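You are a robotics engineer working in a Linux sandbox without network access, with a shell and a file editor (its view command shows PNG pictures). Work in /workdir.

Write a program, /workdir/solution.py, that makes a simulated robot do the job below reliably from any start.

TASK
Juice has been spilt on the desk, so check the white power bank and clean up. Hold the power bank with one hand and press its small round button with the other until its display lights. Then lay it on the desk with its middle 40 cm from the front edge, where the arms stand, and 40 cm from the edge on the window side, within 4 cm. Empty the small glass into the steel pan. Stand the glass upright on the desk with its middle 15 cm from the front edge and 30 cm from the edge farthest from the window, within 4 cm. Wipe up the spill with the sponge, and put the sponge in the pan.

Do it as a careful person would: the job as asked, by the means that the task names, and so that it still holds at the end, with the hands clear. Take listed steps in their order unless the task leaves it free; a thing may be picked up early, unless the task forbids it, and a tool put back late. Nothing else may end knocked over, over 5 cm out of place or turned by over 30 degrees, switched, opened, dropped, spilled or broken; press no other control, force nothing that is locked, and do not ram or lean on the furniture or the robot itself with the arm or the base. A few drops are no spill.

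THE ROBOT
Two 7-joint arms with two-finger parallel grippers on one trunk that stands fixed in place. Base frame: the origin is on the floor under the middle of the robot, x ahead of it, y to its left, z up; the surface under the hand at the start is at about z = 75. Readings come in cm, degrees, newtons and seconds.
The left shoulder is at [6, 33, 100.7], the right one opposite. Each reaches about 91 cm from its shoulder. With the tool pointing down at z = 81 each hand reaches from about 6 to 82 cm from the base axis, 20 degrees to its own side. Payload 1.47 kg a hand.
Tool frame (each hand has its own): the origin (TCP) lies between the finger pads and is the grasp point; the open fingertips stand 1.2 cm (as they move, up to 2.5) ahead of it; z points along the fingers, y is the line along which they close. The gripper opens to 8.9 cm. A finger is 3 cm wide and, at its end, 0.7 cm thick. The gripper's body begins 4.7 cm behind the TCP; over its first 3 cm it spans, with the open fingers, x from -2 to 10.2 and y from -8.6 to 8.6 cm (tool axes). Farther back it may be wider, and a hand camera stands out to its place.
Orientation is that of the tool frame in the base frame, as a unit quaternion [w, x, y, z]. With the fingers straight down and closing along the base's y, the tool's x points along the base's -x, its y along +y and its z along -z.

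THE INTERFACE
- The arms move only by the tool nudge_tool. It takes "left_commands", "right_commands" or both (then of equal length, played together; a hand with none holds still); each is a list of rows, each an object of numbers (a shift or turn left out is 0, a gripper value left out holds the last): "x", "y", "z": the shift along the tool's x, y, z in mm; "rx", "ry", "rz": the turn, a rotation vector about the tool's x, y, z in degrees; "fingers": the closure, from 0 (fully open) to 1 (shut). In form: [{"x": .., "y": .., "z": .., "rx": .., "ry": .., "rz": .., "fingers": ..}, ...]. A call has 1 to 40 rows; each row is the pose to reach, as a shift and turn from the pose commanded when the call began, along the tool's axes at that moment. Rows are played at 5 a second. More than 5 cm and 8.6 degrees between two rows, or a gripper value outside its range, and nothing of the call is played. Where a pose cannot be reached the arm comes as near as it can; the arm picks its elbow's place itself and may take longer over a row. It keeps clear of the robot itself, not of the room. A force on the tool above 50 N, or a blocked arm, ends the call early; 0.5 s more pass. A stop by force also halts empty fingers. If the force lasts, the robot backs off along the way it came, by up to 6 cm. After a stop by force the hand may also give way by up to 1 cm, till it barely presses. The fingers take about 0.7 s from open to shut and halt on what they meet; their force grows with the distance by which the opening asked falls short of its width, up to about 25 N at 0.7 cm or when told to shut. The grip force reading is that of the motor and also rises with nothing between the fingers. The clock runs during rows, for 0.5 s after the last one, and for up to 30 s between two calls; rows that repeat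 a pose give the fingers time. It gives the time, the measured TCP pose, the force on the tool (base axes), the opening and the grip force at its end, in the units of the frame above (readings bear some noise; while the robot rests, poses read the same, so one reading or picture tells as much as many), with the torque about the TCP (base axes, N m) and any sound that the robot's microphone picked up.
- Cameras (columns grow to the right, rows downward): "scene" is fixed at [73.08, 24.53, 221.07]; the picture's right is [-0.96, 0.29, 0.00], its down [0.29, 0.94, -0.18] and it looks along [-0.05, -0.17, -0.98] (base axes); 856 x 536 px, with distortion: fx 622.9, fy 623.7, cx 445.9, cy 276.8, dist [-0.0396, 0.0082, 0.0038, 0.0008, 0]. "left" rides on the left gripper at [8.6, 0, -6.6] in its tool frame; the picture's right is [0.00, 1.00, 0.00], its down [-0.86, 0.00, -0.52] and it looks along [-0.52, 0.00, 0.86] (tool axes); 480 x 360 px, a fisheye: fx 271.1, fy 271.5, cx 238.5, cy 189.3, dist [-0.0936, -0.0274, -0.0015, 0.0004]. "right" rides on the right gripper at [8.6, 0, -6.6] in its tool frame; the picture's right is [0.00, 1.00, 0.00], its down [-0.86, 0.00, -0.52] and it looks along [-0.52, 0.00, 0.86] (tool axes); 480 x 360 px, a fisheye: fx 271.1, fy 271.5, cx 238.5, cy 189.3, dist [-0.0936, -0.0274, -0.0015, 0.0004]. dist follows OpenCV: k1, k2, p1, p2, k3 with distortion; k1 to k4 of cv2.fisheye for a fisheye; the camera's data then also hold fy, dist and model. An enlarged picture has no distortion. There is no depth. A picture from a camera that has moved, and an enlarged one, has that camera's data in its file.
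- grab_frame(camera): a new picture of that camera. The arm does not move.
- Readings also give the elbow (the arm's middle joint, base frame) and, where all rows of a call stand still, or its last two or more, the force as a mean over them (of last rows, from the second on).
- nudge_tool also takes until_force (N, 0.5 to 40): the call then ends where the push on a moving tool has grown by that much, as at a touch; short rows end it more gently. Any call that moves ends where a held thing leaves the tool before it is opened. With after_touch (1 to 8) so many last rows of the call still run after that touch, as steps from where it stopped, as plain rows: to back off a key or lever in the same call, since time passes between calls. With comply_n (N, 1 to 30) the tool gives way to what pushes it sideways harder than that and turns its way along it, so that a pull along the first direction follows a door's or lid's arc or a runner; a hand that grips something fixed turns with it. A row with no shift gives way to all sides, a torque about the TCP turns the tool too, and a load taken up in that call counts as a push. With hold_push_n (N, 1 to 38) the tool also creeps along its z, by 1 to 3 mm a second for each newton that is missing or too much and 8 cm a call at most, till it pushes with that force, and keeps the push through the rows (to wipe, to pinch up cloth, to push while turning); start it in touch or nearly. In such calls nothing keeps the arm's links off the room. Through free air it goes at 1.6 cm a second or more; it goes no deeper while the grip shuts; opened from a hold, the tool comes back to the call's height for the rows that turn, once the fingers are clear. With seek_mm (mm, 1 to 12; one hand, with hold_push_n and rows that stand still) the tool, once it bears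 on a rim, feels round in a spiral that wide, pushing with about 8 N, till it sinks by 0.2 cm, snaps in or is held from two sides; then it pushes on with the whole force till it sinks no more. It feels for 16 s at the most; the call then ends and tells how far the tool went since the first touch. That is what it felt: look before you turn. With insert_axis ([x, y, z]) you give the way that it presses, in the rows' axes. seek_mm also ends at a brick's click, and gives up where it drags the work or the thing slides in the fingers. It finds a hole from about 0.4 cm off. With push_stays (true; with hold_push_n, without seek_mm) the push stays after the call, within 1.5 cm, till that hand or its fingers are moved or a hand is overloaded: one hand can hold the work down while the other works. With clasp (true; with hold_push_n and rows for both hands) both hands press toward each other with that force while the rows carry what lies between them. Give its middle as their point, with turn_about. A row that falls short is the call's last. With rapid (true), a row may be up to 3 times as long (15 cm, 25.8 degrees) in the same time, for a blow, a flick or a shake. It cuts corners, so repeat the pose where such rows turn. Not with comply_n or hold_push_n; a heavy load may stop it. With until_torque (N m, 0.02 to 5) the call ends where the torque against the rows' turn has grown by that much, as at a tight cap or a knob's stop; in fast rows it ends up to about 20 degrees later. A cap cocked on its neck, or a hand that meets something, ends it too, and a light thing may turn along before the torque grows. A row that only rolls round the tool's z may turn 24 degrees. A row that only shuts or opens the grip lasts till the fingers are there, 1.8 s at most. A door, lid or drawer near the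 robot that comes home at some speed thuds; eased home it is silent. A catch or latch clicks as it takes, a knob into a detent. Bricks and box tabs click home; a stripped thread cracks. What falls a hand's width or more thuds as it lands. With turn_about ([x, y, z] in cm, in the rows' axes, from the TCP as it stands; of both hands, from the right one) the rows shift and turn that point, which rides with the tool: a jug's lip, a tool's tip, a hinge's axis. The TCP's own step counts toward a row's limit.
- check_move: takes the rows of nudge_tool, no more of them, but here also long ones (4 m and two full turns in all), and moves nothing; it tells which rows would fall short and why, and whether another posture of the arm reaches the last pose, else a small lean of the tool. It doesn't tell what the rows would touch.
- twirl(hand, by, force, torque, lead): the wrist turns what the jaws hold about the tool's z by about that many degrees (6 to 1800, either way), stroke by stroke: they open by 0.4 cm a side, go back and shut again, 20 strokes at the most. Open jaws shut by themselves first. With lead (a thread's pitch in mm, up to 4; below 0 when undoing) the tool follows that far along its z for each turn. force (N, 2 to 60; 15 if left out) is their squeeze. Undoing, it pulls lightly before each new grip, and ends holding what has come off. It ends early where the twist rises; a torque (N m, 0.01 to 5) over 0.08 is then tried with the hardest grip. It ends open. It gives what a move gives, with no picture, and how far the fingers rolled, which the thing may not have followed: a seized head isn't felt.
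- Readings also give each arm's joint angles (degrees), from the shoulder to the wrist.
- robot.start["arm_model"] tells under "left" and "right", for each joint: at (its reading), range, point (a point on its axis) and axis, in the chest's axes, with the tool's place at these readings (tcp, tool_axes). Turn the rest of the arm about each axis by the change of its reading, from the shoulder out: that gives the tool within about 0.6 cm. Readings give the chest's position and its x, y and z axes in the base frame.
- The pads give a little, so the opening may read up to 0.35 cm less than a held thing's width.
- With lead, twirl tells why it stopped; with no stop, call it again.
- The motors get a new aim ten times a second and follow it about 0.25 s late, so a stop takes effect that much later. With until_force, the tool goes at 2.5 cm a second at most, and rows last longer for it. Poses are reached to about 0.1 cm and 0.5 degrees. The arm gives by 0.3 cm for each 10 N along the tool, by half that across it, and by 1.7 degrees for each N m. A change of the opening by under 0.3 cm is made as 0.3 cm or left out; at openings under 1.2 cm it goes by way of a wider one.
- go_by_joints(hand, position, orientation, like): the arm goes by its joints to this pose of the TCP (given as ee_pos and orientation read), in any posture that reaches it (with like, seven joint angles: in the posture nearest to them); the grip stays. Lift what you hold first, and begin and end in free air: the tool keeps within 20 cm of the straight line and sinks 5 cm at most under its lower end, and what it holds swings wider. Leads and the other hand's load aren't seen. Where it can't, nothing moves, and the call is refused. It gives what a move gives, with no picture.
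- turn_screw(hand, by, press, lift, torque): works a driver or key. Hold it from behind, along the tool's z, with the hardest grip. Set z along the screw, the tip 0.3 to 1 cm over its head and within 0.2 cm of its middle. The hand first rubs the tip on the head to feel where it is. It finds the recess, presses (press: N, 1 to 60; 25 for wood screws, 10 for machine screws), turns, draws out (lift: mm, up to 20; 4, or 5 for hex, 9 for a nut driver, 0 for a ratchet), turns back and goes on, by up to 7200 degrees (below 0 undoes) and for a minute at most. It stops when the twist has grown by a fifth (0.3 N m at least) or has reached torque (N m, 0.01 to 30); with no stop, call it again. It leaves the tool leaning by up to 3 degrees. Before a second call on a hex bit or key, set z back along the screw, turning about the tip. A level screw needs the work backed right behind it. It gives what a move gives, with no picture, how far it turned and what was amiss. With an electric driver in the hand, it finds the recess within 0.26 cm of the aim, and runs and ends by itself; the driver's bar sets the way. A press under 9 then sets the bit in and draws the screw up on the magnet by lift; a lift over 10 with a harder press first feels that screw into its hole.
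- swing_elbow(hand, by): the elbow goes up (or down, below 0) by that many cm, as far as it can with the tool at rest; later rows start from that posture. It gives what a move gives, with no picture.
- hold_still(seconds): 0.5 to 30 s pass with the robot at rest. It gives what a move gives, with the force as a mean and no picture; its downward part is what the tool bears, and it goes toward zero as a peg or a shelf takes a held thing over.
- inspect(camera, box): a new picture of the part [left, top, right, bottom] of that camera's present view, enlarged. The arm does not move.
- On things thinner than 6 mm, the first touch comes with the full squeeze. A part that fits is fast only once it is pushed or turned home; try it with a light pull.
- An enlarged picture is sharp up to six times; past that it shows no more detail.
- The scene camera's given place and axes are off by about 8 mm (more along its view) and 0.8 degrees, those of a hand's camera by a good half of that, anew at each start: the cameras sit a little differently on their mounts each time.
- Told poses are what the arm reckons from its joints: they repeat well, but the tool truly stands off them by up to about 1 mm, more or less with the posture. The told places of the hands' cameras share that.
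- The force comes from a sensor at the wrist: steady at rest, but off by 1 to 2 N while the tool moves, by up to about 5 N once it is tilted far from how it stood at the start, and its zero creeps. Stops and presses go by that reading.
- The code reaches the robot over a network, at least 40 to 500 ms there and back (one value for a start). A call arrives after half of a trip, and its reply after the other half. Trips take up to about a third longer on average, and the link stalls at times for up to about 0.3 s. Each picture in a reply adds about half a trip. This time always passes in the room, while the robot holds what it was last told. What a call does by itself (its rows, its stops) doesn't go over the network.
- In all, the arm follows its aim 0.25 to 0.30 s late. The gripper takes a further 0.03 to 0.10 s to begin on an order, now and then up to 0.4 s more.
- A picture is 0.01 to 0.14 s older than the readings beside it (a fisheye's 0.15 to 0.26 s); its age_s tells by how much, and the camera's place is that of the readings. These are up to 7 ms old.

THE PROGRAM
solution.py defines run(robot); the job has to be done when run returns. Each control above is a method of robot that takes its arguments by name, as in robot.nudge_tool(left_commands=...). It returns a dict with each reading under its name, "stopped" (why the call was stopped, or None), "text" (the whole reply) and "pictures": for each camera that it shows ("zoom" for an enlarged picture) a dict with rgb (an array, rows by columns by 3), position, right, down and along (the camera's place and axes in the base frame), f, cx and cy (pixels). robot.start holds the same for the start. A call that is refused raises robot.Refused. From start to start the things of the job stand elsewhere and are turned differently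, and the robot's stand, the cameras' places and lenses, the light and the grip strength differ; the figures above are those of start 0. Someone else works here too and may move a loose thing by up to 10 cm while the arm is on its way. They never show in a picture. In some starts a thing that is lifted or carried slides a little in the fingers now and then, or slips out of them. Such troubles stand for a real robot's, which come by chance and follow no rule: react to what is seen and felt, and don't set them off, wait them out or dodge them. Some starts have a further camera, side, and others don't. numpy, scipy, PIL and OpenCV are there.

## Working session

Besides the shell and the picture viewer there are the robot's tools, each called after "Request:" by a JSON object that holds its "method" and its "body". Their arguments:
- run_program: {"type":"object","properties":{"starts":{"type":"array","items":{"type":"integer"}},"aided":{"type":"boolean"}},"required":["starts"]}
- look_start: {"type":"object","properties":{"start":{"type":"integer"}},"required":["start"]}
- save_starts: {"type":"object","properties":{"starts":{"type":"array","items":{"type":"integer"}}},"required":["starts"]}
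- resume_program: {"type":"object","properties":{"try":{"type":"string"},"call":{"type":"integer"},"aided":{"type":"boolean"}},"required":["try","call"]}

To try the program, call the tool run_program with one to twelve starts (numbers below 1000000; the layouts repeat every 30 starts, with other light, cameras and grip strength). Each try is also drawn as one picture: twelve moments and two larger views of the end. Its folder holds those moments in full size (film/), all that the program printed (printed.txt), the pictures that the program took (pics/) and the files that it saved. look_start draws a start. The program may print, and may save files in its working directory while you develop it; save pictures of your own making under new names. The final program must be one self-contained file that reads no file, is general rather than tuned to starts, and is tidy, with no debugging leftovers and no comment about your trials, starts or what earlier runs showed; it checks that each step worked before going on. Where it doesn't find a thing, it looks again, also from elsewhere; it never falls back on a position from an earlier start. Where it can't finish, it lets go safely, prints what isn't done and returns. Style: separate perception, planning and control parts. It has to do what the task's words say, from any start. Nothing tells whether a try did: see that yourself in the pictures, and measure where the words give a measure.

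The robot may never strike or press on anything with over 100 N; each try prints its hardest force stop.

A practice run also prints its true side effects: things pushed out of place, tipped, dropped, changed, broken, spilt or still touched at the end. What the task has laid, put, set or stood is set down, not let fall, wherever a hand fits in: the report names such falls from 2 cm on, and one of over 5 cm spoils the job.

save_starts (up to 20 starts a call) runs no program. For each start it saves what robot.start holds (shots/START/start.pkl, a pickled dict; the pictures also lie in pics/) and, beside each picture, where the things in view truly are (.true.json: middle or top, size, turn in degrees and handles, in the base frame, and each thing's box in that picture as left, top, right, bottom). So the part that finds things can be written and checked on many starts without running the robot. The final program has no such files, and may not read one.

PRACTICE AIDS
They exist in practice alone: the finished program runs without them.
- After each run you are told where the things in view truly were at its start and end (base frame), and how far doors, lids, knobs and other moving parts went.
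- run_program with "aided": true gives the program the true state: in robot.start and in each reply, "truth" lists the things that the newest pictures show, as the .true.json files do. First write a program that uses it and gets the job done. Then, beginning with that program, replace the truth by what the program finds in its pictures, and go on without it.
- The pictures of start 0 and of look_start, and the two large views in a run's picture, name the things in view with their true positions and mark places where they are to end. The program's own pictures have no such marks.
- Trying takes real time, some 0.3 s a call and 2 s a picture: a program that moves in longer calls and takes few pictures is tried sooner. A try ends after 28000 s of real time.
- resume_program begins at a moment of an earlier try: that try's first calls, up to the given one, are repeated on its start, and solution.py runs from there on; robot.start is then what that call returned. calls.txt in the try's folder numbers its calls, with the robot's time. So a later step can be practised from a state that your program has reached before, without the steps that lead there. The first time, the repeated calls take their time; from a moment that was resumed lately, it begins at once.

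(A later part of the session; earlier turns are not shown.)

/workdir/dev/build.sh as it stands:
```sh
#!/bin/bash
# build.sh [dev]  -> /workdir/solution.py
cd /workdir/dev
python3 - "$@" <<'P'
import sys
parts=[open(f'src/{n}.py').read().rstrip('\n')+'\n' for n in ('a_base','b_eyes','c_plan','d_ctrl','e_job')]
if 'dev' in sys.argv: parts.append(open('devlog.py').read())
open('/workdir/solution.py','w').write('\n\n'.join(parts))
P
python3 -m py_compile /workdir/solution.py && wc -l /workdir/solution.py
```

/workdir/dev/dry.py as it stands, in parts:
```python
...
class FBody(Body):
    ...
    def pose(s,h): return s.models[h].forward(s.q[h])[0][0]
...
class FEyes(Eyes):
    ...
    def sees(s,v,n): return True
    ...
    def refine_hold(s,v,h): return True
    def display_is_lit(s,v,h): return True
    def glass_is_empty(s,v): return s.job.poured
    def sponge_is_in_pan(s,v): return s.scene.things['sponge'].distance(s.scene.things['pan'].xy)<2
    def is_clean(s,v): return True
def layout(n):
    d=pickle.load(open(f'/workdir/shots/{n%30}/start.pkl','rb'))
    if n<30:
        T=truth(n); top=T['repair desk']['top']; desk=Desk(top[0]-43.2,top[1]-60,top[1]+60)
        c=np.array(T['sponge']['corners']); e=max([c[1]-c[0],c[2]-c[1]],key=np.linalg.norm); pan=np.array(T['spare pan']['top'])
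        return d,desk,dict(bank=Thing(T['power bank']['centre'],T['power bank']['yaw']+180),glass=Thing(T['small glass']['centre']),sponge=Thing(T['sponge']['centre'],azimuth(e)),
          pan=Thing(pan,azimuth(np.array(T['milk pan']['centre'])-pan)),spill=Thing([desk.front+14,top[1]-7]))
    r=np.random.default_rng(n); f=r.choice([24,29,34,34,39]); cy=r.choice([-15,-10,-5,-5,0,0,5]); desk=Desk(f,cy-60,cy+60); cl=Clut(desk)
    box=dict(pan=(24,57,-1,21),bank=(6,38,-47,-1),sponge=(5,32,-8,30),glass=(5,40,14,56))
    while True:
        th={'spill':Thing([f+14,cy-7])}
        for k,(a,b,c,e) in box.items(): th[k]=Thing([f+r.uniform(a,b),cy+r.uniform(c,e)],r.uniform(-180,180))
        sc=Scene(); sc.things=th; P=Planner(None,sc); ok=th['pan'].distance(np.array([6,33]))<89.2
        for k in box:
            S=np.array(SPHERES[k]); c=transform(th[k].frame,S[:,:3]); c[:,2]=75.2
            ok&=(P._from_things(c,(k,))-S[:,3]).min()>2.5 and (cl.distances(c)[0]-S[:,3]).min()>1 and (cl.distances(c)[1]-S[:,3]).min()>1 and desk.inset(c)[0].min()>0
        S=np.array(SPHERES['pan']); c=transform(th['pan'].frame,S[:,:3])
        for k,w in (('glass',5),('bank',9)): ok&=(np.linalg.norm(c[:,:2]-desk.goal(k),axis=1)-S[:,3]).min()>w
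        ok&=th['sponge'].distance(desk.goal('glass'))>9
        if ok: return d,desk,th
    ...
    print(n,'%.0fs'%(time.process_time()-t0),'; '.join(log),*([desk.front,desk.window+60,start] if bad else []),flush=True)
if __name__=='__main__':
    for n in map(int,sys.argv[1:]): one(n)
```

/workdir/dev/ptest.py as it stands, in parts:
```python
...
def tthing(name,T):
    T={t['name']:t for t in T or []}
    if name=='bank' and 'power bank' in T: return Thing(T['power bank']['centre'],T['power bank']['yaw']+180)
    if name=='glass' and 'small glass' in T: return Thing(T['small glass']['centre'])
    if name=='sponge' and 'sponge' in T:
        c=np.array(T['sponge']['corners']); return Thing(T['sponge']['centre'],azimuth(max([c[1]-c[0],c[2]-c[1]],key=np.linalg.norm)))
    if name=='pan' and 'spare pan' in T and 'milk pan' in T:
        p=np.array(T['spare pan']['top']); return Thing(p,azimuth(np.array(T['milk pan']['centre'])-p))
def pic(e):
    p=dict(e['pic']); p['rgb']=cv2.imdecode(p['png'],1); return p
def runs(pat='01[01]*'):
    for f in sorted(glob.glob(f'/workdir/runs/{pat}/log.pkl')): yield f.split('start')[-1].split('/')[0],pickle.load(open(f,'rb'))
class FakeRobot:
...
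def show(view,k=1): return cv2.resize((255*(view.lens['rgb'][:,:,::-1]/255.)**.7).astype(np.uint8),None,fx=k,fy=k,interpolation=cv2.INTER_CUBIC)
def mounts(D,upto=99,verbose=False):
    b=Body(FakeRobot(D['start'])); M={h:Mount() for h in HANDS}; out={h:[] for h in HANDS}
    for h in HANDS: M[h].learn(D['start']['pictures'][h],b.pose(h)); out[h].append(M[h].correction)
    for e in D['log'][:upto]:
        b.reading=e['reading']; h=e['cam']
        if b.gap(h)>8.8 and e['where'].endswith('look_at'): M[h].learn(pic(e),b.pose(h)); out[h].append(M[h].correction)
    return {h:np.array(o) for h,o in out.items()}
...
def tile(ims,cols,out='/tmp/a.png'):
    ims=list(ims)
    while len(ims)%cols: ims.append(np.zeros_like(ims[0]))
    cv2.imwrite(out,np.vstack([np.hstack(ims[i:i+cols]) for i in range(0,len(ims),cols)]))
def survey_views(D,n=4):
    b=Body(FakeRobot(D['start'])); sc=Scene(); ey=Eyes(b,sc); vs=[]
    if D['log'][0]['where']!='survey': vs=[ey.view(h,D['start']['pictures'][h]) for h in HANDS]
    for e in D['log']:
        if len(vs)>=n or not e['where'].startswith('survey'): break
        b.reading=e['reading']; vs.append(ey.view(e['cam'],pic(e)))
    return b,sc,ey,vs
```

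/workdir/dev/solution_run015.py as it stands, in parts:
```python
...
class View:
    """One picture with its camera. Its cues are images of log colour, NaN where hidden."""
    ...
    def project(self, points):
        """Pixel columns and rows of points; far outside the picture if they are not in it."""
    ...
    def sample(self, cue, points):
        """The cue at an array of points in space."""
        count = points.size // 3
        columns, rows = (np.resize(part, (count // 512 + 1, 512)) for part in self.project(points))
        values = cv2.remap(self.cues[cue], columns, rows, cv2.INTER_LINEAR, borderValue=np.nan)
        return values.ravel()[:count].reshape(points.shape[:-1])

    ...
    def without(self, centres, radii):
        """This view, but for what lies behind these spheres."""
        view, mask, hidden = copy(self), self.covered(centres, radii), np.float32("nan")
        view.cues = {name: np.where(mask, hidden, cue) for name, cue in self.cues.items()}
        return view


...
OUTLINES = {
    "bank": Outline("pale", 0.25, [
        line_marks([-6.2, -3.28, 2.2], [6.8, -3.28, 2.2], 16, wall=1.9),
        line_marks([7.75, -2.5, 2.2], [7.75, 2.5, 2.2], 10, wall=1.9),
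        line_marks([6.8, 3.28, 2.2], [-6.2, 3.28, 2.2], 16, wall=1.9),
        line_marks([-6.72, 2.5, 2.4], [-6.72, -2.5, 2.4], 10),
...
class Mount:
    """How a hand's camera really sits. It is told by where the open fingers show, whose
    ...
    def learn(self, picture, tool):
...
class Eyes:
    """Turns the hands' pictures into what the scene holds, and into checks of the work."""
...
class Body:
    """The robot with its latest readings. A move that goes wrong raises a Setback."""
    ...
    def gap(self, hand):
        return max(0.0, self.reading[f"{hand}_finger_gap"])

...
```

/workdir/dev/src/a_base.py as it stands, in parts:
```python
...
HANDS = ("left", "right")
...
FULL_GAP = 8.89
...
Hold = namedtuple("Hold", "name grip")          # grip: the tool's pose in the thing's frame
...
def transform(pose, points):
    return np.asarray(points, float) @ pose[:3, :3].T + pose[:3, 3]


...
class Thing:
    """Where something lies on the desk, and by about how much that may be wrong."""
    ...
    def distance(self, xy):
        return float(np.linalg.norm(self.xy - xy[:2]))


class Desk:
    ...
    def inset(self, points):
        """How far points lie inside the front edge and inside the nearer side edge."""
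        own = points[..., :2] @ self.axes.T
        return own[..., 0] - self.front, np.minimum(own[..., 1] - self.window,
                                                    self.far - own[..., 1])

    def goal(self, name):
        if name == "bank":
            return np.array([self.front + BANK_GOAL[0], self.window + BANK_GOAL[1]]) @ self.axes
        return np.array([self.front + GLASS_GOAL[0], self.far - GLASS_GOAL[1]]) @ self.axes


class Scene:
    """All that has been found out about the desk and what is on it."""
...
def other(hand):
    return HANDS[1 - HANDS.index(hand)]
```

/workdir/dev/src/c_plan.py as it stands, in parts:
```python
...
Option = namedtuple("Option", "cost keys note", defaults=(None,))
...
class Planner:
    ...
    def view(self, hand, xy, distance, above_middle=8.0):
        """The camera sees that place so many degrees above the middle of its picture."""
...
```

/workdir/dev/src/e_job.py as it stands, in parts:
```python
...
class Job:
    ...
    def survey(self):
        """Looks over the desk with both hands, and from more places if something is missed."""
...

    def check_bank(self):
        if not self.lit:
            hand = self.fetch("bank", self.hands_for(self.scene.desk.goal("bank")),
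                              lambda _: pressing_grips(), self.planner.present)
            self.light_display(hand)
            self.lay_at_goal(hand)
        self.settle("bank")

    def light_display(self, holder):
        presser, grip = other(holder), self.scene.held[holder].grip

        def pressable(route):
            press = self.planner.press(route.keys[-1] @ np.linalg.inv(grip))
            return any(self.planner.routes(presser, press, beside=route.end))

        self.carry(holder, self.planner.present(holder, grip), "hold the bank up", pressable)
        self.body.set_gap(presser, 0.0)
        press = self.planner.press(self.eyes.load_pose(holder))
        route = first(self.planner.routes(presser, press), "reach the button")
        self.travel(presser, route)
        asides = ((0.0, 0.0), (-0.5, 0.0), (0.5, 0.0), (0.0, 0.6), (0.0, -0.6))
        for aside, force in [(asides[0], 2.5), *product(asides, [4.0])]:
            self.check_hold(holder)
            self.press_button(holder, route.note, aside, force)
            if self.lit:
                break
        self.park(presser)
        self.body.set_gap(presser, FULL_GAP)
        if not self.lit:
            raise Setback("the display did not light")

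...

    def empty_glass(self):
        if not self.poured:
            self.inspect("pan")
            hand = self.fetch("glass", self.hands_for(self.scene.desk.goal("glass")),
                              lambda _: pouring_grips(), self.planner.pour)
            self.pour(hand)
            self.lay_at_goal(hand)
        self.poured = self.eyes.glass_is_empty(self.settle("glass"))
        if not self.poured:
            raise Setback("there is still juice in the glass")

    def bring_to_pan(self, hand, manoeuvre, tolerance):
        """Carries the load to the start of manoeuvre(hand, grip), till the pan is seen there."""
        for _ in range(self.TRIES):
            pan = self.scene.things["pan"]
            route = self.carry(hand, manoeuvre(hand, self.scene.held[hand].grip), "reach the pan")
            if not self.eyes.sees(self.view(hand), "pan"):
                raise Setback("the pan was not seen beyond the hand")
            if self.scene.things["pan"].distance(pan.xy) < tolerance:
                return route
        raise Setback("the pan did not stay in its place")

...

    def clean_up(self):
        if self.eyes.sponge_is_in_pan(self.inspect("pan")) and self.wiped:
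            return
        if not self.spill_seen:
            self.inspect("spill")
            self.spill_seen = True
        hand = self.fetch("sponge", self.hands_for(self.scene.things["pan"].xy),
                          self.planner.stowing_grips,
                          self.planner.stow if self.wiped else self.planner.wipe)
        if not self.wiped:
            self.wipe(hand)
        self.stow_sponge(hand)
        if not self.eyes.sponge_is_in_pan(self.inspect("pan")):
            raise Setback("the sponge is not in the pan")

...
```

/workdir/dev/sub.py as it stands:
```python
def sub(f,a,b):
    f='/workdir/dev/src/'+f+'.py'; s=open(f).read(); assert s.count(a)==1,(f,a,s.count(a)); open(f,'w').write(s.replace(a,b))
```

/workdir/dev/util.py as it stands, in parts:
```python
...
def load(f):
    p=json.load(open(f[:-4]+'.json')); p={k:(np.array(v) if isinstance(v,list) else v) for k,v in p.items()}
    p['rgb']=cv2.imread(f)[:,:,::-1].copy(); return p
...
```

```bash
cd /workdir/dev; cp -r src /tmp/src_before_wb; python3 - <<'E'
from sub import sub
sub('b_eyes','''    def __init__(self, picture, correction=np.zeros(3)):
''','''    def __init__(self, picture, correction=np.zeros(3), tint=(0.0, 0.0, 0.0)):
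''')
sub('b_eyes','''cv2.split(np.log(smooth + 6))''','''cv2.split(np.log(smooth + 6) - np.float32(tint))''')
sub('b_eyes','''    """How a hand's camera really sits. It is told by where the open fingers show, whose
    edges stay put from picture to picture while those of the room do not."""

    def __init__(self):
        self.edges, self.correction = [], np.zeros(3)
''','''    """How a hand's camera really sits, and how it tints. Both are told by the open fingers:
    they are grey, and their edges stay put from picture to picture, unlike the room's."""

    def __init__(self):
        self.edges, self.greys = [], []
        self.correction, self.tint = np.zeros((2, 3))
''')
sub('b_eyes','''        self.correction = best
''','''        faces = transform(tool, self.faces) - best @ view.axes
        self.greys.append([np.nanmedian(view.sample(cue, faces)) for cue in ("warm", "yellow")])
        warm, yellow = np.median(self.greys, axis=0)
        self.correction, self.tint = best, np.array([warm - yellow, 0.0, -yellow])
''')
sub('b_eyes','''        if self.body.gap(hand) > FULL_GAP - 0.1 and len(self.mounts[hand].edges) < 8:
            self.mounts[hand].learn(picture, self.body.pose(hand))
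''','''        mount = self.mounts[hand]
        if self.body.gap(hand) > FULL_GAP - 0.1 and len(mount.edges) < 8:
            mount.learn(picture, self.body.pose(hand))
''')
sub('b_eyes','''View(picture, self.mounts[hand].correction).without(''','''View(picture, mount.correction, mount.tint).without(''')
sub('b_eyes','WOOD = 0.35 ','WOOD = 0.32 ')
E
cat > replay.py <<'E'
# replay.py PATTERN [variant...] : perception on logged pictures, degraded
exec(open('/workdir/dev/ptest.py').read())
import collections
V={'plain':{}, 'red':dict(cast=(.30,.11,0)), 'blue':dict(cast=(-.22,-.09,0)), 'green':dict(cast=(0,.14,0)),'magenta':dict(cast=(0,-.12,0)),
   'dark':dict(gain=.65,noise=1.5),'bright':dict(gain=1.45),'noisy':dict(noise=3.0),'blur':dict(blur=1.0),'darkblur':dict(gain=.7,blur=.9,noise=2.0)}
def spoil(p,o,own,rng):
    p=dict(p); a=p['rgb'].astype(np.float32)
    if 'cast' in o: c=np.array(o['cast'])-own; a=a*np.exp(1.17*(c-c.mean())).astype(np.float32)
    if 'blur' in o: a=cv2.GaussianBlur(a,(0,0),o['blur'])
    a=a*o.get('gain',1)
    if 'noise' in o: a=a+rng.normal(0,o['noise'],a.shape)
    p['rgb']=a.round().clip(0,255).astype(np.uint8); return p
def wanted(w,things,first_clean):
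    p=w.split('>')
    if 'bring_to_pan' in p: return 'pan'
    if p[-1]=='wipe': return 'CLEAN'
    if p[-1]=='press_button': return 'HOLD'
    if p[0]=='check_bank': return 'bank'
    if p[0]=='empty_glass': return 'pan' if p[1]=='inspect' else 'glass'
    if p[0]=='clean_up': return 'sponge' if p[1]=='fetch' else 'PANSPILL'
def replay(s,D,name,stat):
    o=V[name]; rng=np.random.default_rng(1); b=Body(FakeRobot(D['start'])); sc=Scene(); ey=Eyes(b,sc); own={}
    for h in HANDS:
        m=Mount(); m.learn(D['start']['pictures'][h],b.pose(h)); own[h]=m.tint
    vs=[]; log=D['log']; i=0; T=D['start'].get('truth'); out={}
    if log[0]['where']!='survey': vs=[ey.view(h,spoil(D['start']['pictures'][h],o,own[h],rng)) for h in HANDS]
    while i<len(log) and log[i]['where'].startswith('survey'):
        e=log[i]; b.reading=e['reading']
        if len(vs)<4: vs.append(ey.view(e['cam'],spoil(pic(e),o,own[e['cam']],rng)))
        i+=1
    ok=ey.survey(vs); msg=[]
    if not sc.desk: print(s,name,'NO DESK'); stat['nodesk']+=1; return out
    if T:
        top=[t for t in T if t['name']=='repair desk'][0]['top']
        err=max(np.linalg.norm(sc.desk.goal('bank')-[top[0]-3.2,top[1]-20]),np.linalg.norm(sc.desk.goal('glass')-[top[0]-28.2,top[1]+30]))
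        stat['goalerr']=max(stat['goalerr'],round(err,2))
        if err>1.3: msg.append('goal err %.1f'%err)
        for n,t in sc.things.items():
            tt=tthing(n,log[min(i,len(log))-1]['truth']) or tthing(n,T)
            t0=tthing(n,T)
            if tt and min(t.distance(x.xy) for x in (tt,t0) if x)>2.5: msg.append('%s off %.1f'%(n,t.distance(tt.xy))); stat['wrong']+=1
    if not ok: msg.append('survey misses %s'%({*OUTLINES,'spill'}-set(sc.things))); stat['surveymiss']+=1
    if sc.clutter: out['clutter']=[int((m<0).sum()) for m in sc.clutter.maps]
    if i<len(log) and 'spill' in sc.things and 'spill' in log[i]['things'] and sc.things['spill'].distance(log[i]['things']['spill'][0])>3: msg.append('spill elsewhere'); stat['wrong']+=1
    for k,e in enumerate(log[i:],i):
        b.reading=e['reading']; h=e['cam']
        sc.held={a:v and Hold(*v) for a,v in e['held'].items()}; sc.things={n:Thing(*t) for n,t in e['things'].items()}
        v=ey.view(h,spoil(pic(e),o,own[h],rng)); w=wanted(e['where'],sc.things,0)
        if w=='CLEAN': out[k]=('clean',ey.is_clean(v))
        elif w=='HOLD': out[k]=('hold',ey.refine_hold(v,other(h)),ey.display_is_lit(v,other(h)))
        elif w=='PANSPILL':
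            a=ey.sees(v,'pan'); out[k]=('pan',a,a and ey.sponge_is_in_pan(v))
            if 'spill' in sc.things and k and log[k-1]['where']==e['where']: out[k]=('spill',ey.sees(v,'spill'))
        elif w:
            if w not in sc.things: continue
            a=ey.sees(v,w); out[k]=(w,a)
            if w=='glass' and a and 'locate' in e['where']: out[k]+=(ey.glass_is_empty(v),)
            tt=tthing(w,e['truth'])
            if a and tt:
                d=sc.things[w].distance(tt.xy); stat['err_'+w]=max(stat['err_'+w],round(d,2))
                if d>1.2: msg.append('%d %s off %.1f'%(k,w,d))
    if msg: print(s,name,'; '.join(msg),flush=True)
    return out
if __name__=='__main__':
    names=sys.argv[2:] or list(V); stats={n:collections.Counter() for n in ['plain']+names}
    for s,D in runs(sys.argv[1]):
        ref=replay(s,D,'plain',stats['plain'])
        no=[(k,D['log'][k]['where'].split('>')[-1],r) for k,r in ref.items() if k!='clutter' and not r[1]]
        print(s,'plain: clutter',ref.get('clutter'),'unseen',no,flush=True)
        for n in names:
            if n=='plain': continue
            r=replay(s,D,n,stats[n]); d=[(k,D['log'][k]['where'].split('>')[-1],tuple(map(str,r[k]))) for k in ref if k!='clutter' and k in r and r[k]!=ref[k]]
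            stats[n]['diff']+=len(d); stats[n]['n']+=len(r)
            c0,c1=ref.get('clutter'),r.get('clutter')
            if c0 and c1 and max(abs(a-b) for a,b in zip(c0,c1))>120: d.append(('clutter',c1))
            if d: print('   ',s,n,d,flush=True)
    for n,st in stats.items(): print(n,dict(st))
E
time python3 replay.py '017_start5[678]' red blue
```

```text
56 plain: clutter [2019, 237] unseen []
57 plain: clutter [1605, 114] unseen []
58 plain: clutter [2678, 877] unseen []
plain {'goalerr': np.float64(0.79), 'err_bank': 0.35, 'err_pan': 0.33, 'err_glass': 0.32, 'err_sponge': 0.21}
red {'goalerr': np.float64(0.79), 'err_bank': 0.35, 'err_pan': 0.33, 'err_glass': 0.32, 'err_sponge': 0.21, 'diff': 0, 'n': 49}
blue {'goalerr': np.float64(0.76), 'err_bank': 0.35, 'err_pan': 0.34, 'err_glass': 0.32, 'err_sponge': 0.21, 'diff': 0, 'n': 49}
real	0m35.185s
user	0m35.253s
sys	0m1.678s
```

```bash
cd /workdir/dev; export OMP_NUM_THREADS=1 OPENBLAS_NUM_THREADS=1; (python3 replay.py '01[47]*' red blue green magenta dark bright noisy blur darkblur > /tmp/rep1.txt 2>&1 &) ; (python3 replay.py '01[23]*' red blue green magenta dark bright noisy blur darkblur > /tmp/rep2.txt 2>&1 &) ; cat > /tmp/t_cl.py <<'E'
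exec(open('/workdir/dev/ptest.py').read())
ims=[]
for s,D in runs('017_start*'):
    b,sc,ey,vs=survey_views(D,4); ey.survey(vs)
    lo,hi=sc.clutter.maps
    im=np.full(lo.shape+(3,),60,np.uint8); im[np.minimum(*sc.desk.inset(sc.clutter.cells))>0]=(40,80,130); im[lo<0]=(0,200,200); im[hi<0]=(0,0,255)
    im=cv2.resize(im[::-1,::-1],None,fx=2,fy=2,interpolation=0)
    for n,t in sc.things.items():
        i=(t.xy-sc.clutter.cells[0,0,:2]); cv2.putText(im,n[:2],(int(im.shape[1]-2*i[1])-8,int(im.shape[0]-2*i[0])+4),0,.4,(255,255,255),1)
    cv2.putText(im,s,(4,16),0,.5,(0,255,0),1); ims.append(im)
tile(ims,4)
E
python3 /tmp/t_cl.py
```

```text
(no output)
```

View /tmp/a.png

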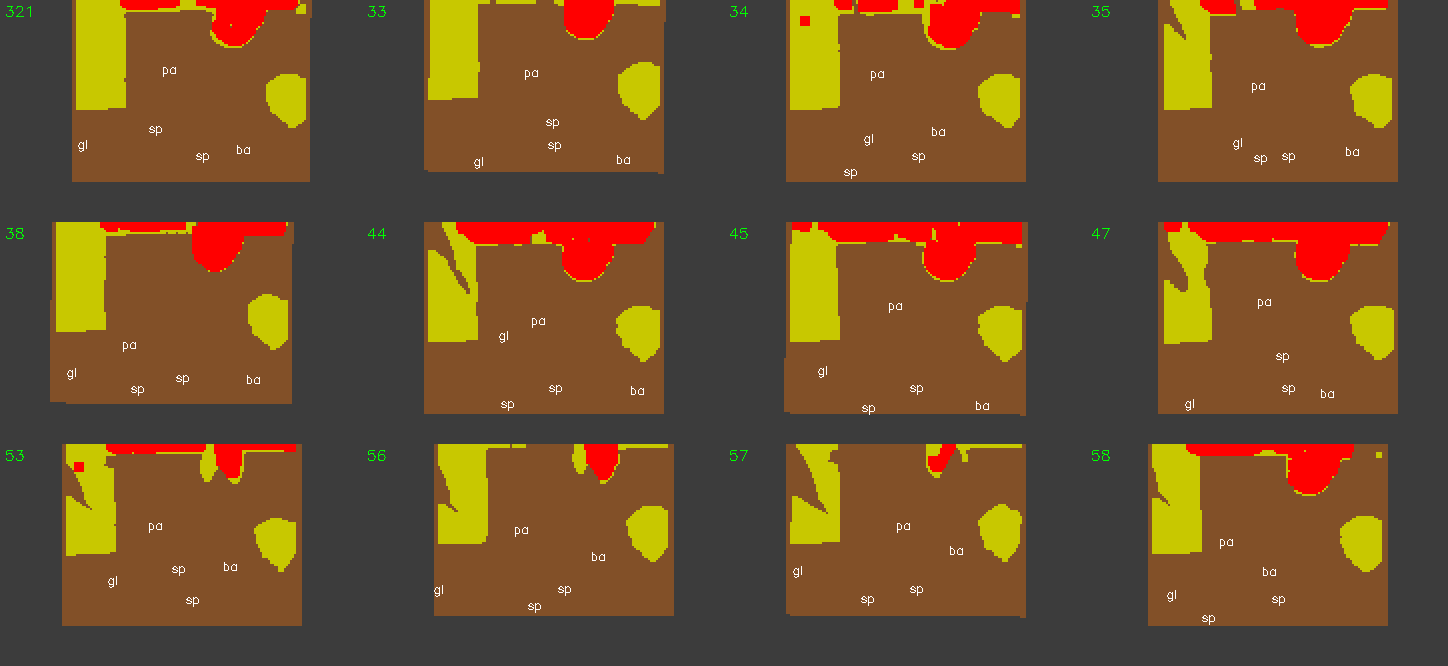

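```bash
cd /workdir/dev; grep -n "note" dry.py | head; python3 - <<'E'
from sub import sub
sub('c_plan','options.append(Option(cost, keys, rise))','options.append(Option(cost, keys))')
E
sleep 560; cat /tmp/rep1.txt /tmp/rep2.txt
```

```text
26 plain: clutter [2162, 449] unseen []
29 plain 6 bank off 2.4
29 plain: clutter [3191, 1365] unseen []
29 red 6 bank off 2.4
29 blue 6 bank off 2.4
29 green 6 bank off 2.4
29 magenta 6 bank off 2.4
29 dark 6 bank off 2.4
29 bright 6 bank off 2.4
29 noisy 6 bank off 2.4
29 blur 6 bank off 2.5
29 darkblur 6 bank off 2.5
30 plain: clutter [3147, 1433] unseen []
    30 dark [('clutter', [3168, 1297])]
31 plain: clutter [2945, 1340] unseen []
32 plain: clutter [2603, 836] unseen []
32 blue goal err 1.4
33 plain: clutter [2221, 420] unseen []
34 plain: clutter [2820, 841] unseen []
42 plain: clutter [3203, 1247] unseen []
    42 dark [('clutter', [3235, 990])]
    42 darkblur [('clutter', [3249, 1026])]
43 plain: clutter [3142, 1245] unseen []
48 plain: clutter [3943, 1909] unseen []
    48 dark [('clutter', [3943, 1707])]
    48 darkblur [('clutter', [3892, 1748])]
50 plain: clutter [2861, 905] unseen []
5 plain: clutter [2629, 821] unseen []
6 plain: clutter [2154, 445] unseen []
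7 plain: clutter [2539, 866] unseen []
10 plain: clutter [2683, 976] unseen []
11 plain: clutter [2475, 965] unseen []
14 plain: clutter [3421, 1550] unseen []
    14 dark [('clutter', [3426, 1386])]
    14 darkblur [('clutter', [3416, 1367])]
15 plain: clutter [3228, 1566] unseen []
18 plain: clutter [3920, 1946] unseen []
    18 dark [('clutter', [3932, 1726])]
    18 darkblur [('clutter', [3945, 1759])]
19 plain: clutter [3343, 1521] unseen []
20 plain: clutter [2671, 807] unseen []
22 plain: clutter [2554, 801] unseen []
24 plain: clutter [2465, 683] unseen []
```

```bash
cd /workdir/dev; cat > /tmp/t_29.py <<'E'
exec(open('/workdir/dev/ptest.py').read())
for s,D in runs('014_start29'):
    for k in range(3,10):
        e=D['log'][k]; t=tthing('bank',e['truth']); print(k,e['where'],e['cam'],t and (t.xy,round(t.yaw)),e['things'].get('bank'),e['reading']['time_s'])
E
python3 /tmp/t_29.py; grep -n -m40 "" ../runs/014_start29/trace.txt | sed -n 8,40p | cut -c1-170
```

```text
3 survey>look_at right (array([ 36.5, -21.9]), 136) None 12.3
4 check_bank>fetch>locate>look_at right (array([ 36.5, -21.9]), 136) (array([ 36.58, -22.22]), 135.76) 21.7
5 check_bank>fetch>take right (array([ 36.5, -21.9]), 136) (array([ 36.43, -22.08]), 136.0) 24.3
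6 check_bank>fetch>take right (array([ 39.6, -16.8]), 139) (array([ 36.57, -22.1 ]), 136.24000000000004) 28.4
7 check_bank>fetch>locate>look_at right (array([ 40.2, -15.9]), 139) (array([ 38.49, -18.98]), 138.76000000000005) 32.2
8 check_bank>fetch>take right (array([ 40.2, -15.9]), 139) (array([ 40.25, -16.15]), 138.76000000000005) 35.0
9 check_bank>fetch>take right (array([ 40.2, -15.9]), 139) (array([ 40.22, -16.  ]), 139.48000000000002) 38.9
8:8 survey>look_at>travel go_by r t 12.3 [47.67, -27.06, 111.54] F [0.3, 0.2, 0.3] gap 8.87 0.1 q [8, -29, 0, 128, 0, 58, 0] 
9:9 survey>look_at PIC right 3
10:10 survey>park>travel go_by r t 14.3 [32.98, -32.97, 107.98] F [-0.3, 0.2, -0.2] gap 8.87 0.0 q [0, -41, 0, 133, 0, 88, 0] 
11:11 check_bank>fetch>locate>look_at>travel go_by r t 21.7 [32.22, -19.12, 95.5] F [0.5, 0.6, 0.4] gap 8.87 0.0 q [41, -40, 2, 157, -25, 61, 90] 
12:12 check_bank>fetch>locate>look_at PIC right 4
13:13 check_bank>fetch>take>travel go_by r t 24.3 [37.9, -23.5, 86.69] F [-0.3, -1.1, -0.4] gap 8.87 0.0 q [6, -3, -2, 138, 22, 66, 35] 
14:14 check_bank>fetch>take PIC right 5
15:15 check_bank>fetch>take nudge r t 25.9 [37.93, -23.45, 86.71] F [-0.6, -0.8, -0.3] gap 8.87 0.1 q [6, -3, -2, 138, 22, 66, 35] 
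16:16 check_bank>fetch>take nudge r t 28.4 [37.98, -23.5, 82.64] F [-0.7, -1.1, -0.3] gap 8.87 0.0 q [6, 2, -2, 140, 24, 59, 32] 
17:17 check_bank>fetch>take PIC right 6
18:18 check_bank>fetch>take nudge r t 30.1 [37.88, -23.51, 86.73] F [-1.0, -0.8, -0.4] gap 8.87 0.0 q [6, -3, -2, 138, 22, 66, 35] 
19:19 check_bank>fetch>locate>look_at>travel go_by r t 32.2 [33.48, -21.14, 95.58] F [0.1, -0.1, -0.2] gap 8.87 0.0 q [23, -56, 0, 169, 0, 44, 0] 
20:20 check_bank>fetch>locate>look_at PIC right 7
21:21 check_bank>fetch>take>travel go_by r t 35.0 [41.81, -17.46, 86.72] F [-0.5, -1.1, -0.4] gap 8.87 0.1 q [16, 6, -4, 128, 24, 66, 39] 
22:22 check_bank>fetch>take PIC right 8
23:23 check_bank>fetch>take nudge r t 36.5 [41.7, -17.38, 86.63] F [-0.7, -1.1, -0.5] gap 8.87 0.0 q [16, 6, -4, 128, 24, 66, 39] 
24:24 check_bank>fetch>take nudge r t 38.9 [41.73, -17.28, 82.76] F [-0.7, -0.9, -0.7] gap 8.87 0.1 q [16, 10, -3, 130, 26, 61, 36] 
25:25 check_bank>fetch>take PIC right 9
26:26 check_bank>fetch>take nudge r t 40.4 [41.74, -17.27, 82.67] F [-0.5, -0.9, -0.5] gap 8.87 0.0 q [16, 10, -3, 130, 26, 61, 36] 
27:27 check_bank>fetch>take nudge r t 43.2 [41.78, -17.3, 77.66] F [-0.7, -1.0, -0.5] gap 8.87 0.0 q [12, 17, 0, 130, 28, 54, 32] 
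28:28 check_bank>fetch>take nudge r t 45.9 [41.8, -17.29, 77.69] F [-0.7, -1.5, 1.0] gap 6.59 19.6 q [12, 17, 0, 130, 28, 54, 32] 
29:29 check_bank>fetch>take nudge r t 47.6 [41.78, -17.33, 81.8] F [-0.9, -0.8, -0.9] gap 6.59 0.3 q [12, 12, 0, 130, 26, 59, 35] 
30:30 recover>let_go nudge r t 50.6 [41.79, -17.39, 81.71] F [-0.8, -1.1, -0.7] gap 8.83 0.0 q [12, 12, 0, 130, 26, 59, 35] 
31:31 recover>let_go nudge r t 53.2 [41.72, -17.34, 90.69] F [-0.8, -1.0, -0.6] gap 8.83 0.0 q [12, 2, 0, 125, 23, 72, 41] 
32:32 recover>park>travel go_by r t 55.1 [33.02, -32.94, 107.98] F [0.2, -0.4, -0.7] gap 8.83 0.0 q [0, -41, 0, 133, 0, 87, 0] 
33:33 check_bank>fetch>locate>look_at>travel go_by r t 57.1 [35.41, -18.4, 95.55] F [0.3, -0.1, -0.2] gap 8.83 0.1 q [26, -46, 1, 164, 1, 39, 0] 
34:34 check_bank>fetch>locate>look_at PIC right 10
35:35 check_bank>fetch>take>travel go_by r t 59.6 [41.7, -17.38, 86.65] F [-0.4, -1.1, -0.8] gap 8.83 0.1 q [17, 6, -5, 128, 25, 66, 39] 
36:36 check_bank>fetch>take PIC right 11
37:37 check_bank>fetch>take nudge r t 61.1 [41.73, -17.2, 86.8] F [-0.7, -1.0, -0.8] gap 8.83 0.1 q [17, 6, -5, 128, 25, 66, 39] 
38:38 check_bank>fetch>take nudge r t 63.7 [41.71, -17.3, 82.62] F [-0.6, -1.0, -0.6] gap 8.83 0.0 q [17, 10, -4, 130, 26, 61, 36] 
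39:39 check_bank>fetch>take PIC right 12
40:40 check_bank>fetch>take nudge r t 65.1 [41.9, -17.36, 82.74] F [-0.8, -1.1, -0.6] gap 8.83 0.1 q [17, 11, -4, 129, 26, 61, 36] 
```

```bash
cd /workdir/dev; python3 - <<'E'
import numpy as np
R=np.load('/tmp/R.npy'); names='s h fing_rb fing_gb neut_rb neut_gb wood_rb wood_gb finglvl woodlvl noise sharp sat'.split()
R=R[R[:,0]>=1000]
for i in (4,6,9,10,11,12):
    o=np.argsort(np.nan_to_num(R[:,i],nan=np.nanmedian(R[:,i])))
    print(names[i],'low',[(int(R[k,0]),int(R[k,1]),round(float(R[k,i]),2)) for k in o[:4]],'high',[(int(R[k,0]),int(R[k,1]),round(float(R[k,i]),2)) for k in o[-4:]])
E
sleep 420; grep -v "unseen \[\]" /tmp/rep1.txt | grep -v "'clutter'" ; grep -v "unseen \[\]" /tmp/rep2.txt | grep -v "\[('clutter'"; pgrep -f replay.py
```

```text
neut_rb low [(1062, 0, -0.12), (1093, 0, -0.1), (1010, 0, -0.06), (1095, 0, -0.06)] high [(1020, 1, 0.54), (1097, 1, 0.61), (1019, 1, 0.66), (1098, 1, 0.66)]
wood_rb low [(1010, 0, 0.55), (1084, 0, 0.69), (1040, 0, 0.7), (1022, 0, 0.7)] high [(1019, 1, 1.15), (1098, 1, 1.16), (1049, 1, 1.18), (1024, 0, 1.2)]
woodlvl low [(1047, 1, 31.45), (1061, 1, 32.17), (1090, 1, 32.92), (1062, 0, 33.35)] high [(1032, 1, 42.65), (1049, 1, 43.07), (1040, 0, 44.53), (1070, 0, 44.66)]
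noise low [(1076, 1, 0.73), (1052, 0, 0.75), (1069, 1, 0.76), (1027, 0, 0.78)] high [(1071, 1, 2.25), (1080, 1, 2.33), (1085, 1, 2.35), (1054, 1, 2.43)]
sharp low [(1019, 0, 1.49), (1079, 1, 1.55), (1094, 0, 1.55), (1079, 0, 1.56)] high [(1094, 1, 2.24), (1029, 1, 2.25), (1028, 1, 2.27), (1057, 1, 2.38)]
sat low [(1000, 0, 0.0), (1001, 0, 0.0), (1002, 1, 0.0), (1002, 0, 0.0)] high [(1029, 1, 0.02), (1099, 1, 0.02), (1080, 1, 0.02), (1049, 1, 0.03)]
29 plain 6 bank off 2.4
29 red 6 bank off 2.4
29 blue 6 bank off 2.4
29 green 6 bank off 2.4
29 magenta 6 bank off 2.4
29 dark 6 bank off 2.4
29 bright 6 bank off 2.4
29 noisy 6 bank off 2.4
29 blur 6 bank off 2.5
29 darkblur 6 bank off 2.5
32 blue goal err 1.4
    38 bright [(6, 'take', ('bank', 'False'))]
plain {'goalerr': np.float64(1.08), 'err_bank': 0.46, 'err_pan': 0.42, 'err_glass': 0.26, 'err_sponge': 0.32}
red {'goalerr': np.float64(1.08), 'err_bank': 0.46, 'err_pan': 0.42, 'err_glass': 0.26, 'err_sponge': 0.33, 'diff': 0, 'n': 335}
blue {'goalerr': np.float64(1.12), 'err_bank': 0.46, 'err_pan': 0.42, 'err_glass': 0.26, 'err_sponge': 0.32, 'diff': 0, 'n': 335}
green {'goalerr': np.float64(1.08), 'err_bank': 0.46, 'err_pan': 0.42, 'err_glass': 0.27, 'err_sponge': 0.32, 'diff': 0, 'n': 335}
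magenta {'goalerr': np.float64(1.08), 'err_bank': 0.46, 'err_pan': 0.42, 'err_glass': 0.26, 'err_sponge': 0.32, 'diff': 0, 'n': 335}
dark {'goalerr': np.float64(1.08), 'err_bank': 0.35, 'err_pan': 0.45, 'err_glass': 0.26, 'err_sponge': 0.31, 'diff': 0, 'n': 335}
bright {'goalerr': np.float64(1.08), 'err_bank': 0.46, 'err_pan': 0.45, 'err_glass': 0.26, 'err_sponge': 0.37, 'diff': 0, 'n': 335}
noisy {'goalerr': np.float64(1.08), 'err_bank': 0.43, 'err_pan': 0.42, 'err_glass': 0.25, 'err_sponge': 0.31, 'diff': 0, 'n': 335}
blur {'goalerr': np.float64(1.08), 'err_bank': 0.46, 'err_pan': 0.48, 'err_glass': 0.25, 'err_sponge': 0.35, 'diff': 0, 'n': 335}
darkblur {'goalerr': np.float64(1.08), 'err_bank': 0.35, 'err_pan': 0.47, 'err_glass': 0.25, 'err_sponge': 0.32, 'diff': 0, 'n': 335}
7510
```

```bash
cd /workdir/dev; cat > /tmp/t_wb5.py <<'E'
exec(open('/workdir/dev/ptest.py').read())
rows=[]; ims=[]
for f in sorted(glob.glob('/workdir/shots/*/start.pkl')):
    d=pickle.load(open(f,'rb')); s=f.split('/')[-2]; b=Body(FakeRobot(d))
    for h in HANDS:
        p=d['pictures'][h]; M=Mount(); M.learn(p,b.pose(h)); v=View(p,M.correction,M.tint)
        w=v.sample('warm',transform(b.pose(h),M.faces))
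        rows.append((int(s),h=='right',M.tint[0]-M.tint[2],-M.tint[2],np.abs(w).max(),*M.correction))
        im=show(v)
        for P,c in ((M.rims,(0,255,0)),(M.faces,(0,0,255))):
            for u,vv in zip(*v.project(transform(b.pose(h),P))): cv2.circle(im,(int(round(u)),int(round(vv))),1,c,-1)
        ims.append(im[170:])
R=np.array(rows)
for i,n in enumerate('rb gb spread cx cy cz'.split(),2): print(n,np.percentile(R[:,i],[0,2,16,50,84,98,100]))
pick=list(np.argsort(R[:,2])[-5:])+list(np.argsort(R[:,2])[:2])+list(np.argsort(R[:,4])[-4:])+list(np.argsort(np.linalg.norm(R[:,5:],axis=1))[-4:])
out=[]
for k in pick:
    im=ims[k].copy(); cv2.putText(im,'%d %d rb %.2f spr %.2f c %.1f %.1f %.1f'%(R[k,0],R[k,1],R[k,2],R[k,4],*R[k,5:]),(4,16),0,.5,(0,255,255),1); out.append(im)
tile(out,3)
E
python3 /tmp/t_wb5.py; tail -12 /tmp/rep1.txt
```

```text
rb [-0.13 -0.05  0.    0.05  0.09  0.16  0.22]
gb [-0.07 -0.03 -0.01  0.02  0.03  0.06  0.07]
spread [0.02 0.02 0.03 0.06 0.1  0.13 0.21]
cx [-0.84 -0.53 -0.24  0.04  0.36  0.6   0.69]
cy [-0.69 -0.5  -0.24  0.03  0.3   0.67  0.99]
cz [-1.53 -1.21 -0.66 -0.09  0.38  1.07  1.14]
321 plain: clutter [2696, 738] unseen []
33 plain: clutter [2225, 405] unseen []
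34 plain: clutter [2823, 840] unseen []
35 plain: clutter [2522, 820] unseen []
38 plain: clutter [2746, 873] unseen []
    38 dark [('clutter', [2740, 748])]
    38 bright [(6, 'take', ('bank', 'False'))]
    38 darkblur [('clutter', [2757, 731])]
44 plain: clutter [3086, 1373] unseen []
45 plain: clutter [3311, 1416] unseen []
    45 dark [('clutter', [3302, 1221])]
    45 darkblur [('clutter', [3319, 1257])]
```

View /tmp/a.png

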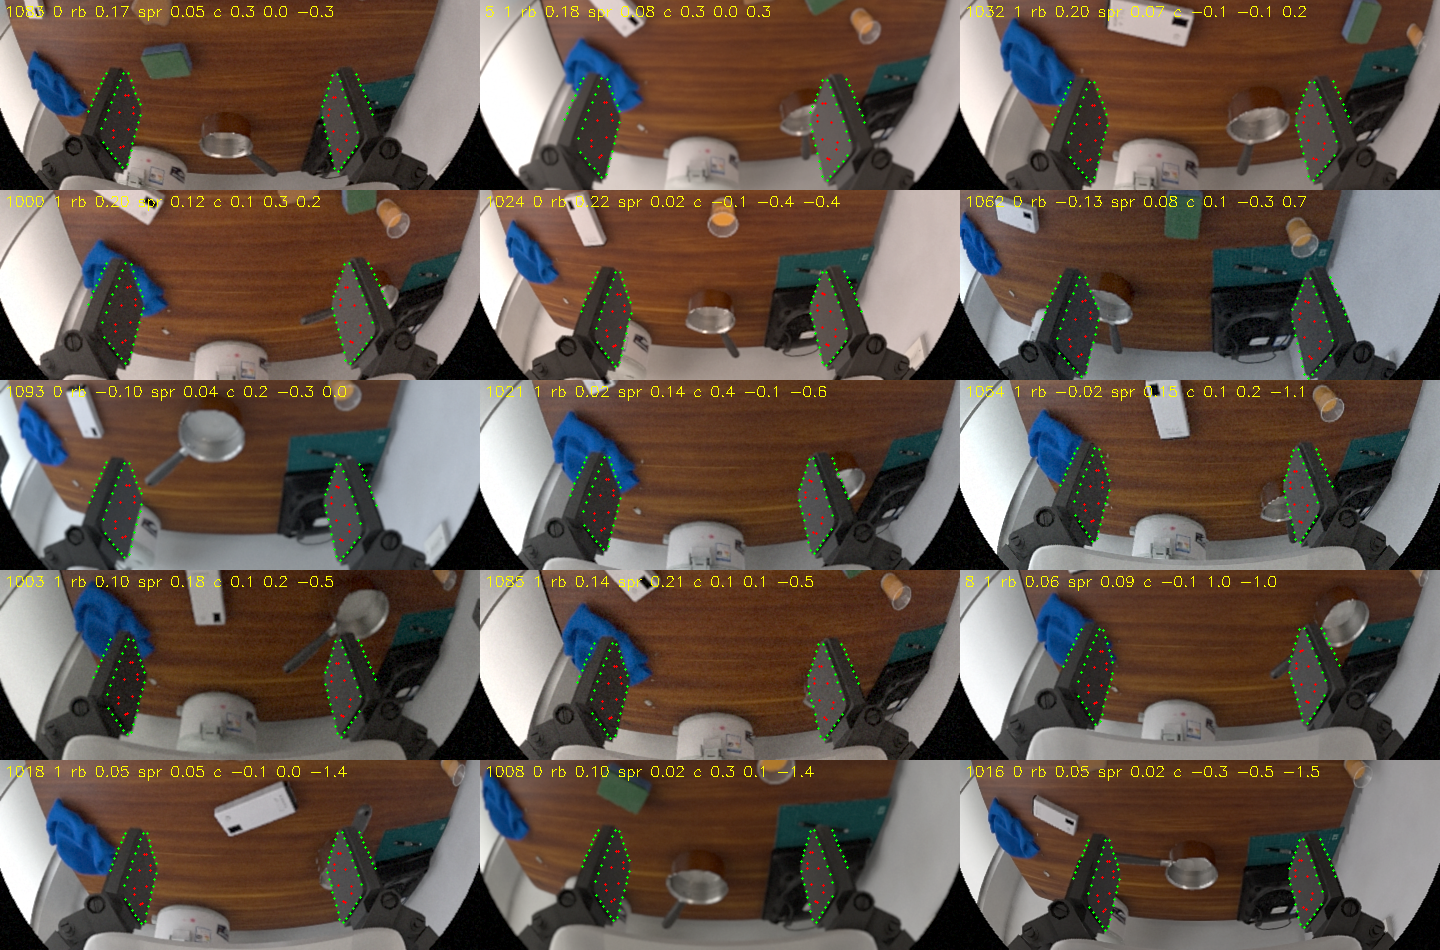

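```bash
cd /workdir/dev; ./build.sh dev
```

```text
1777 /workdir/solution.py
```

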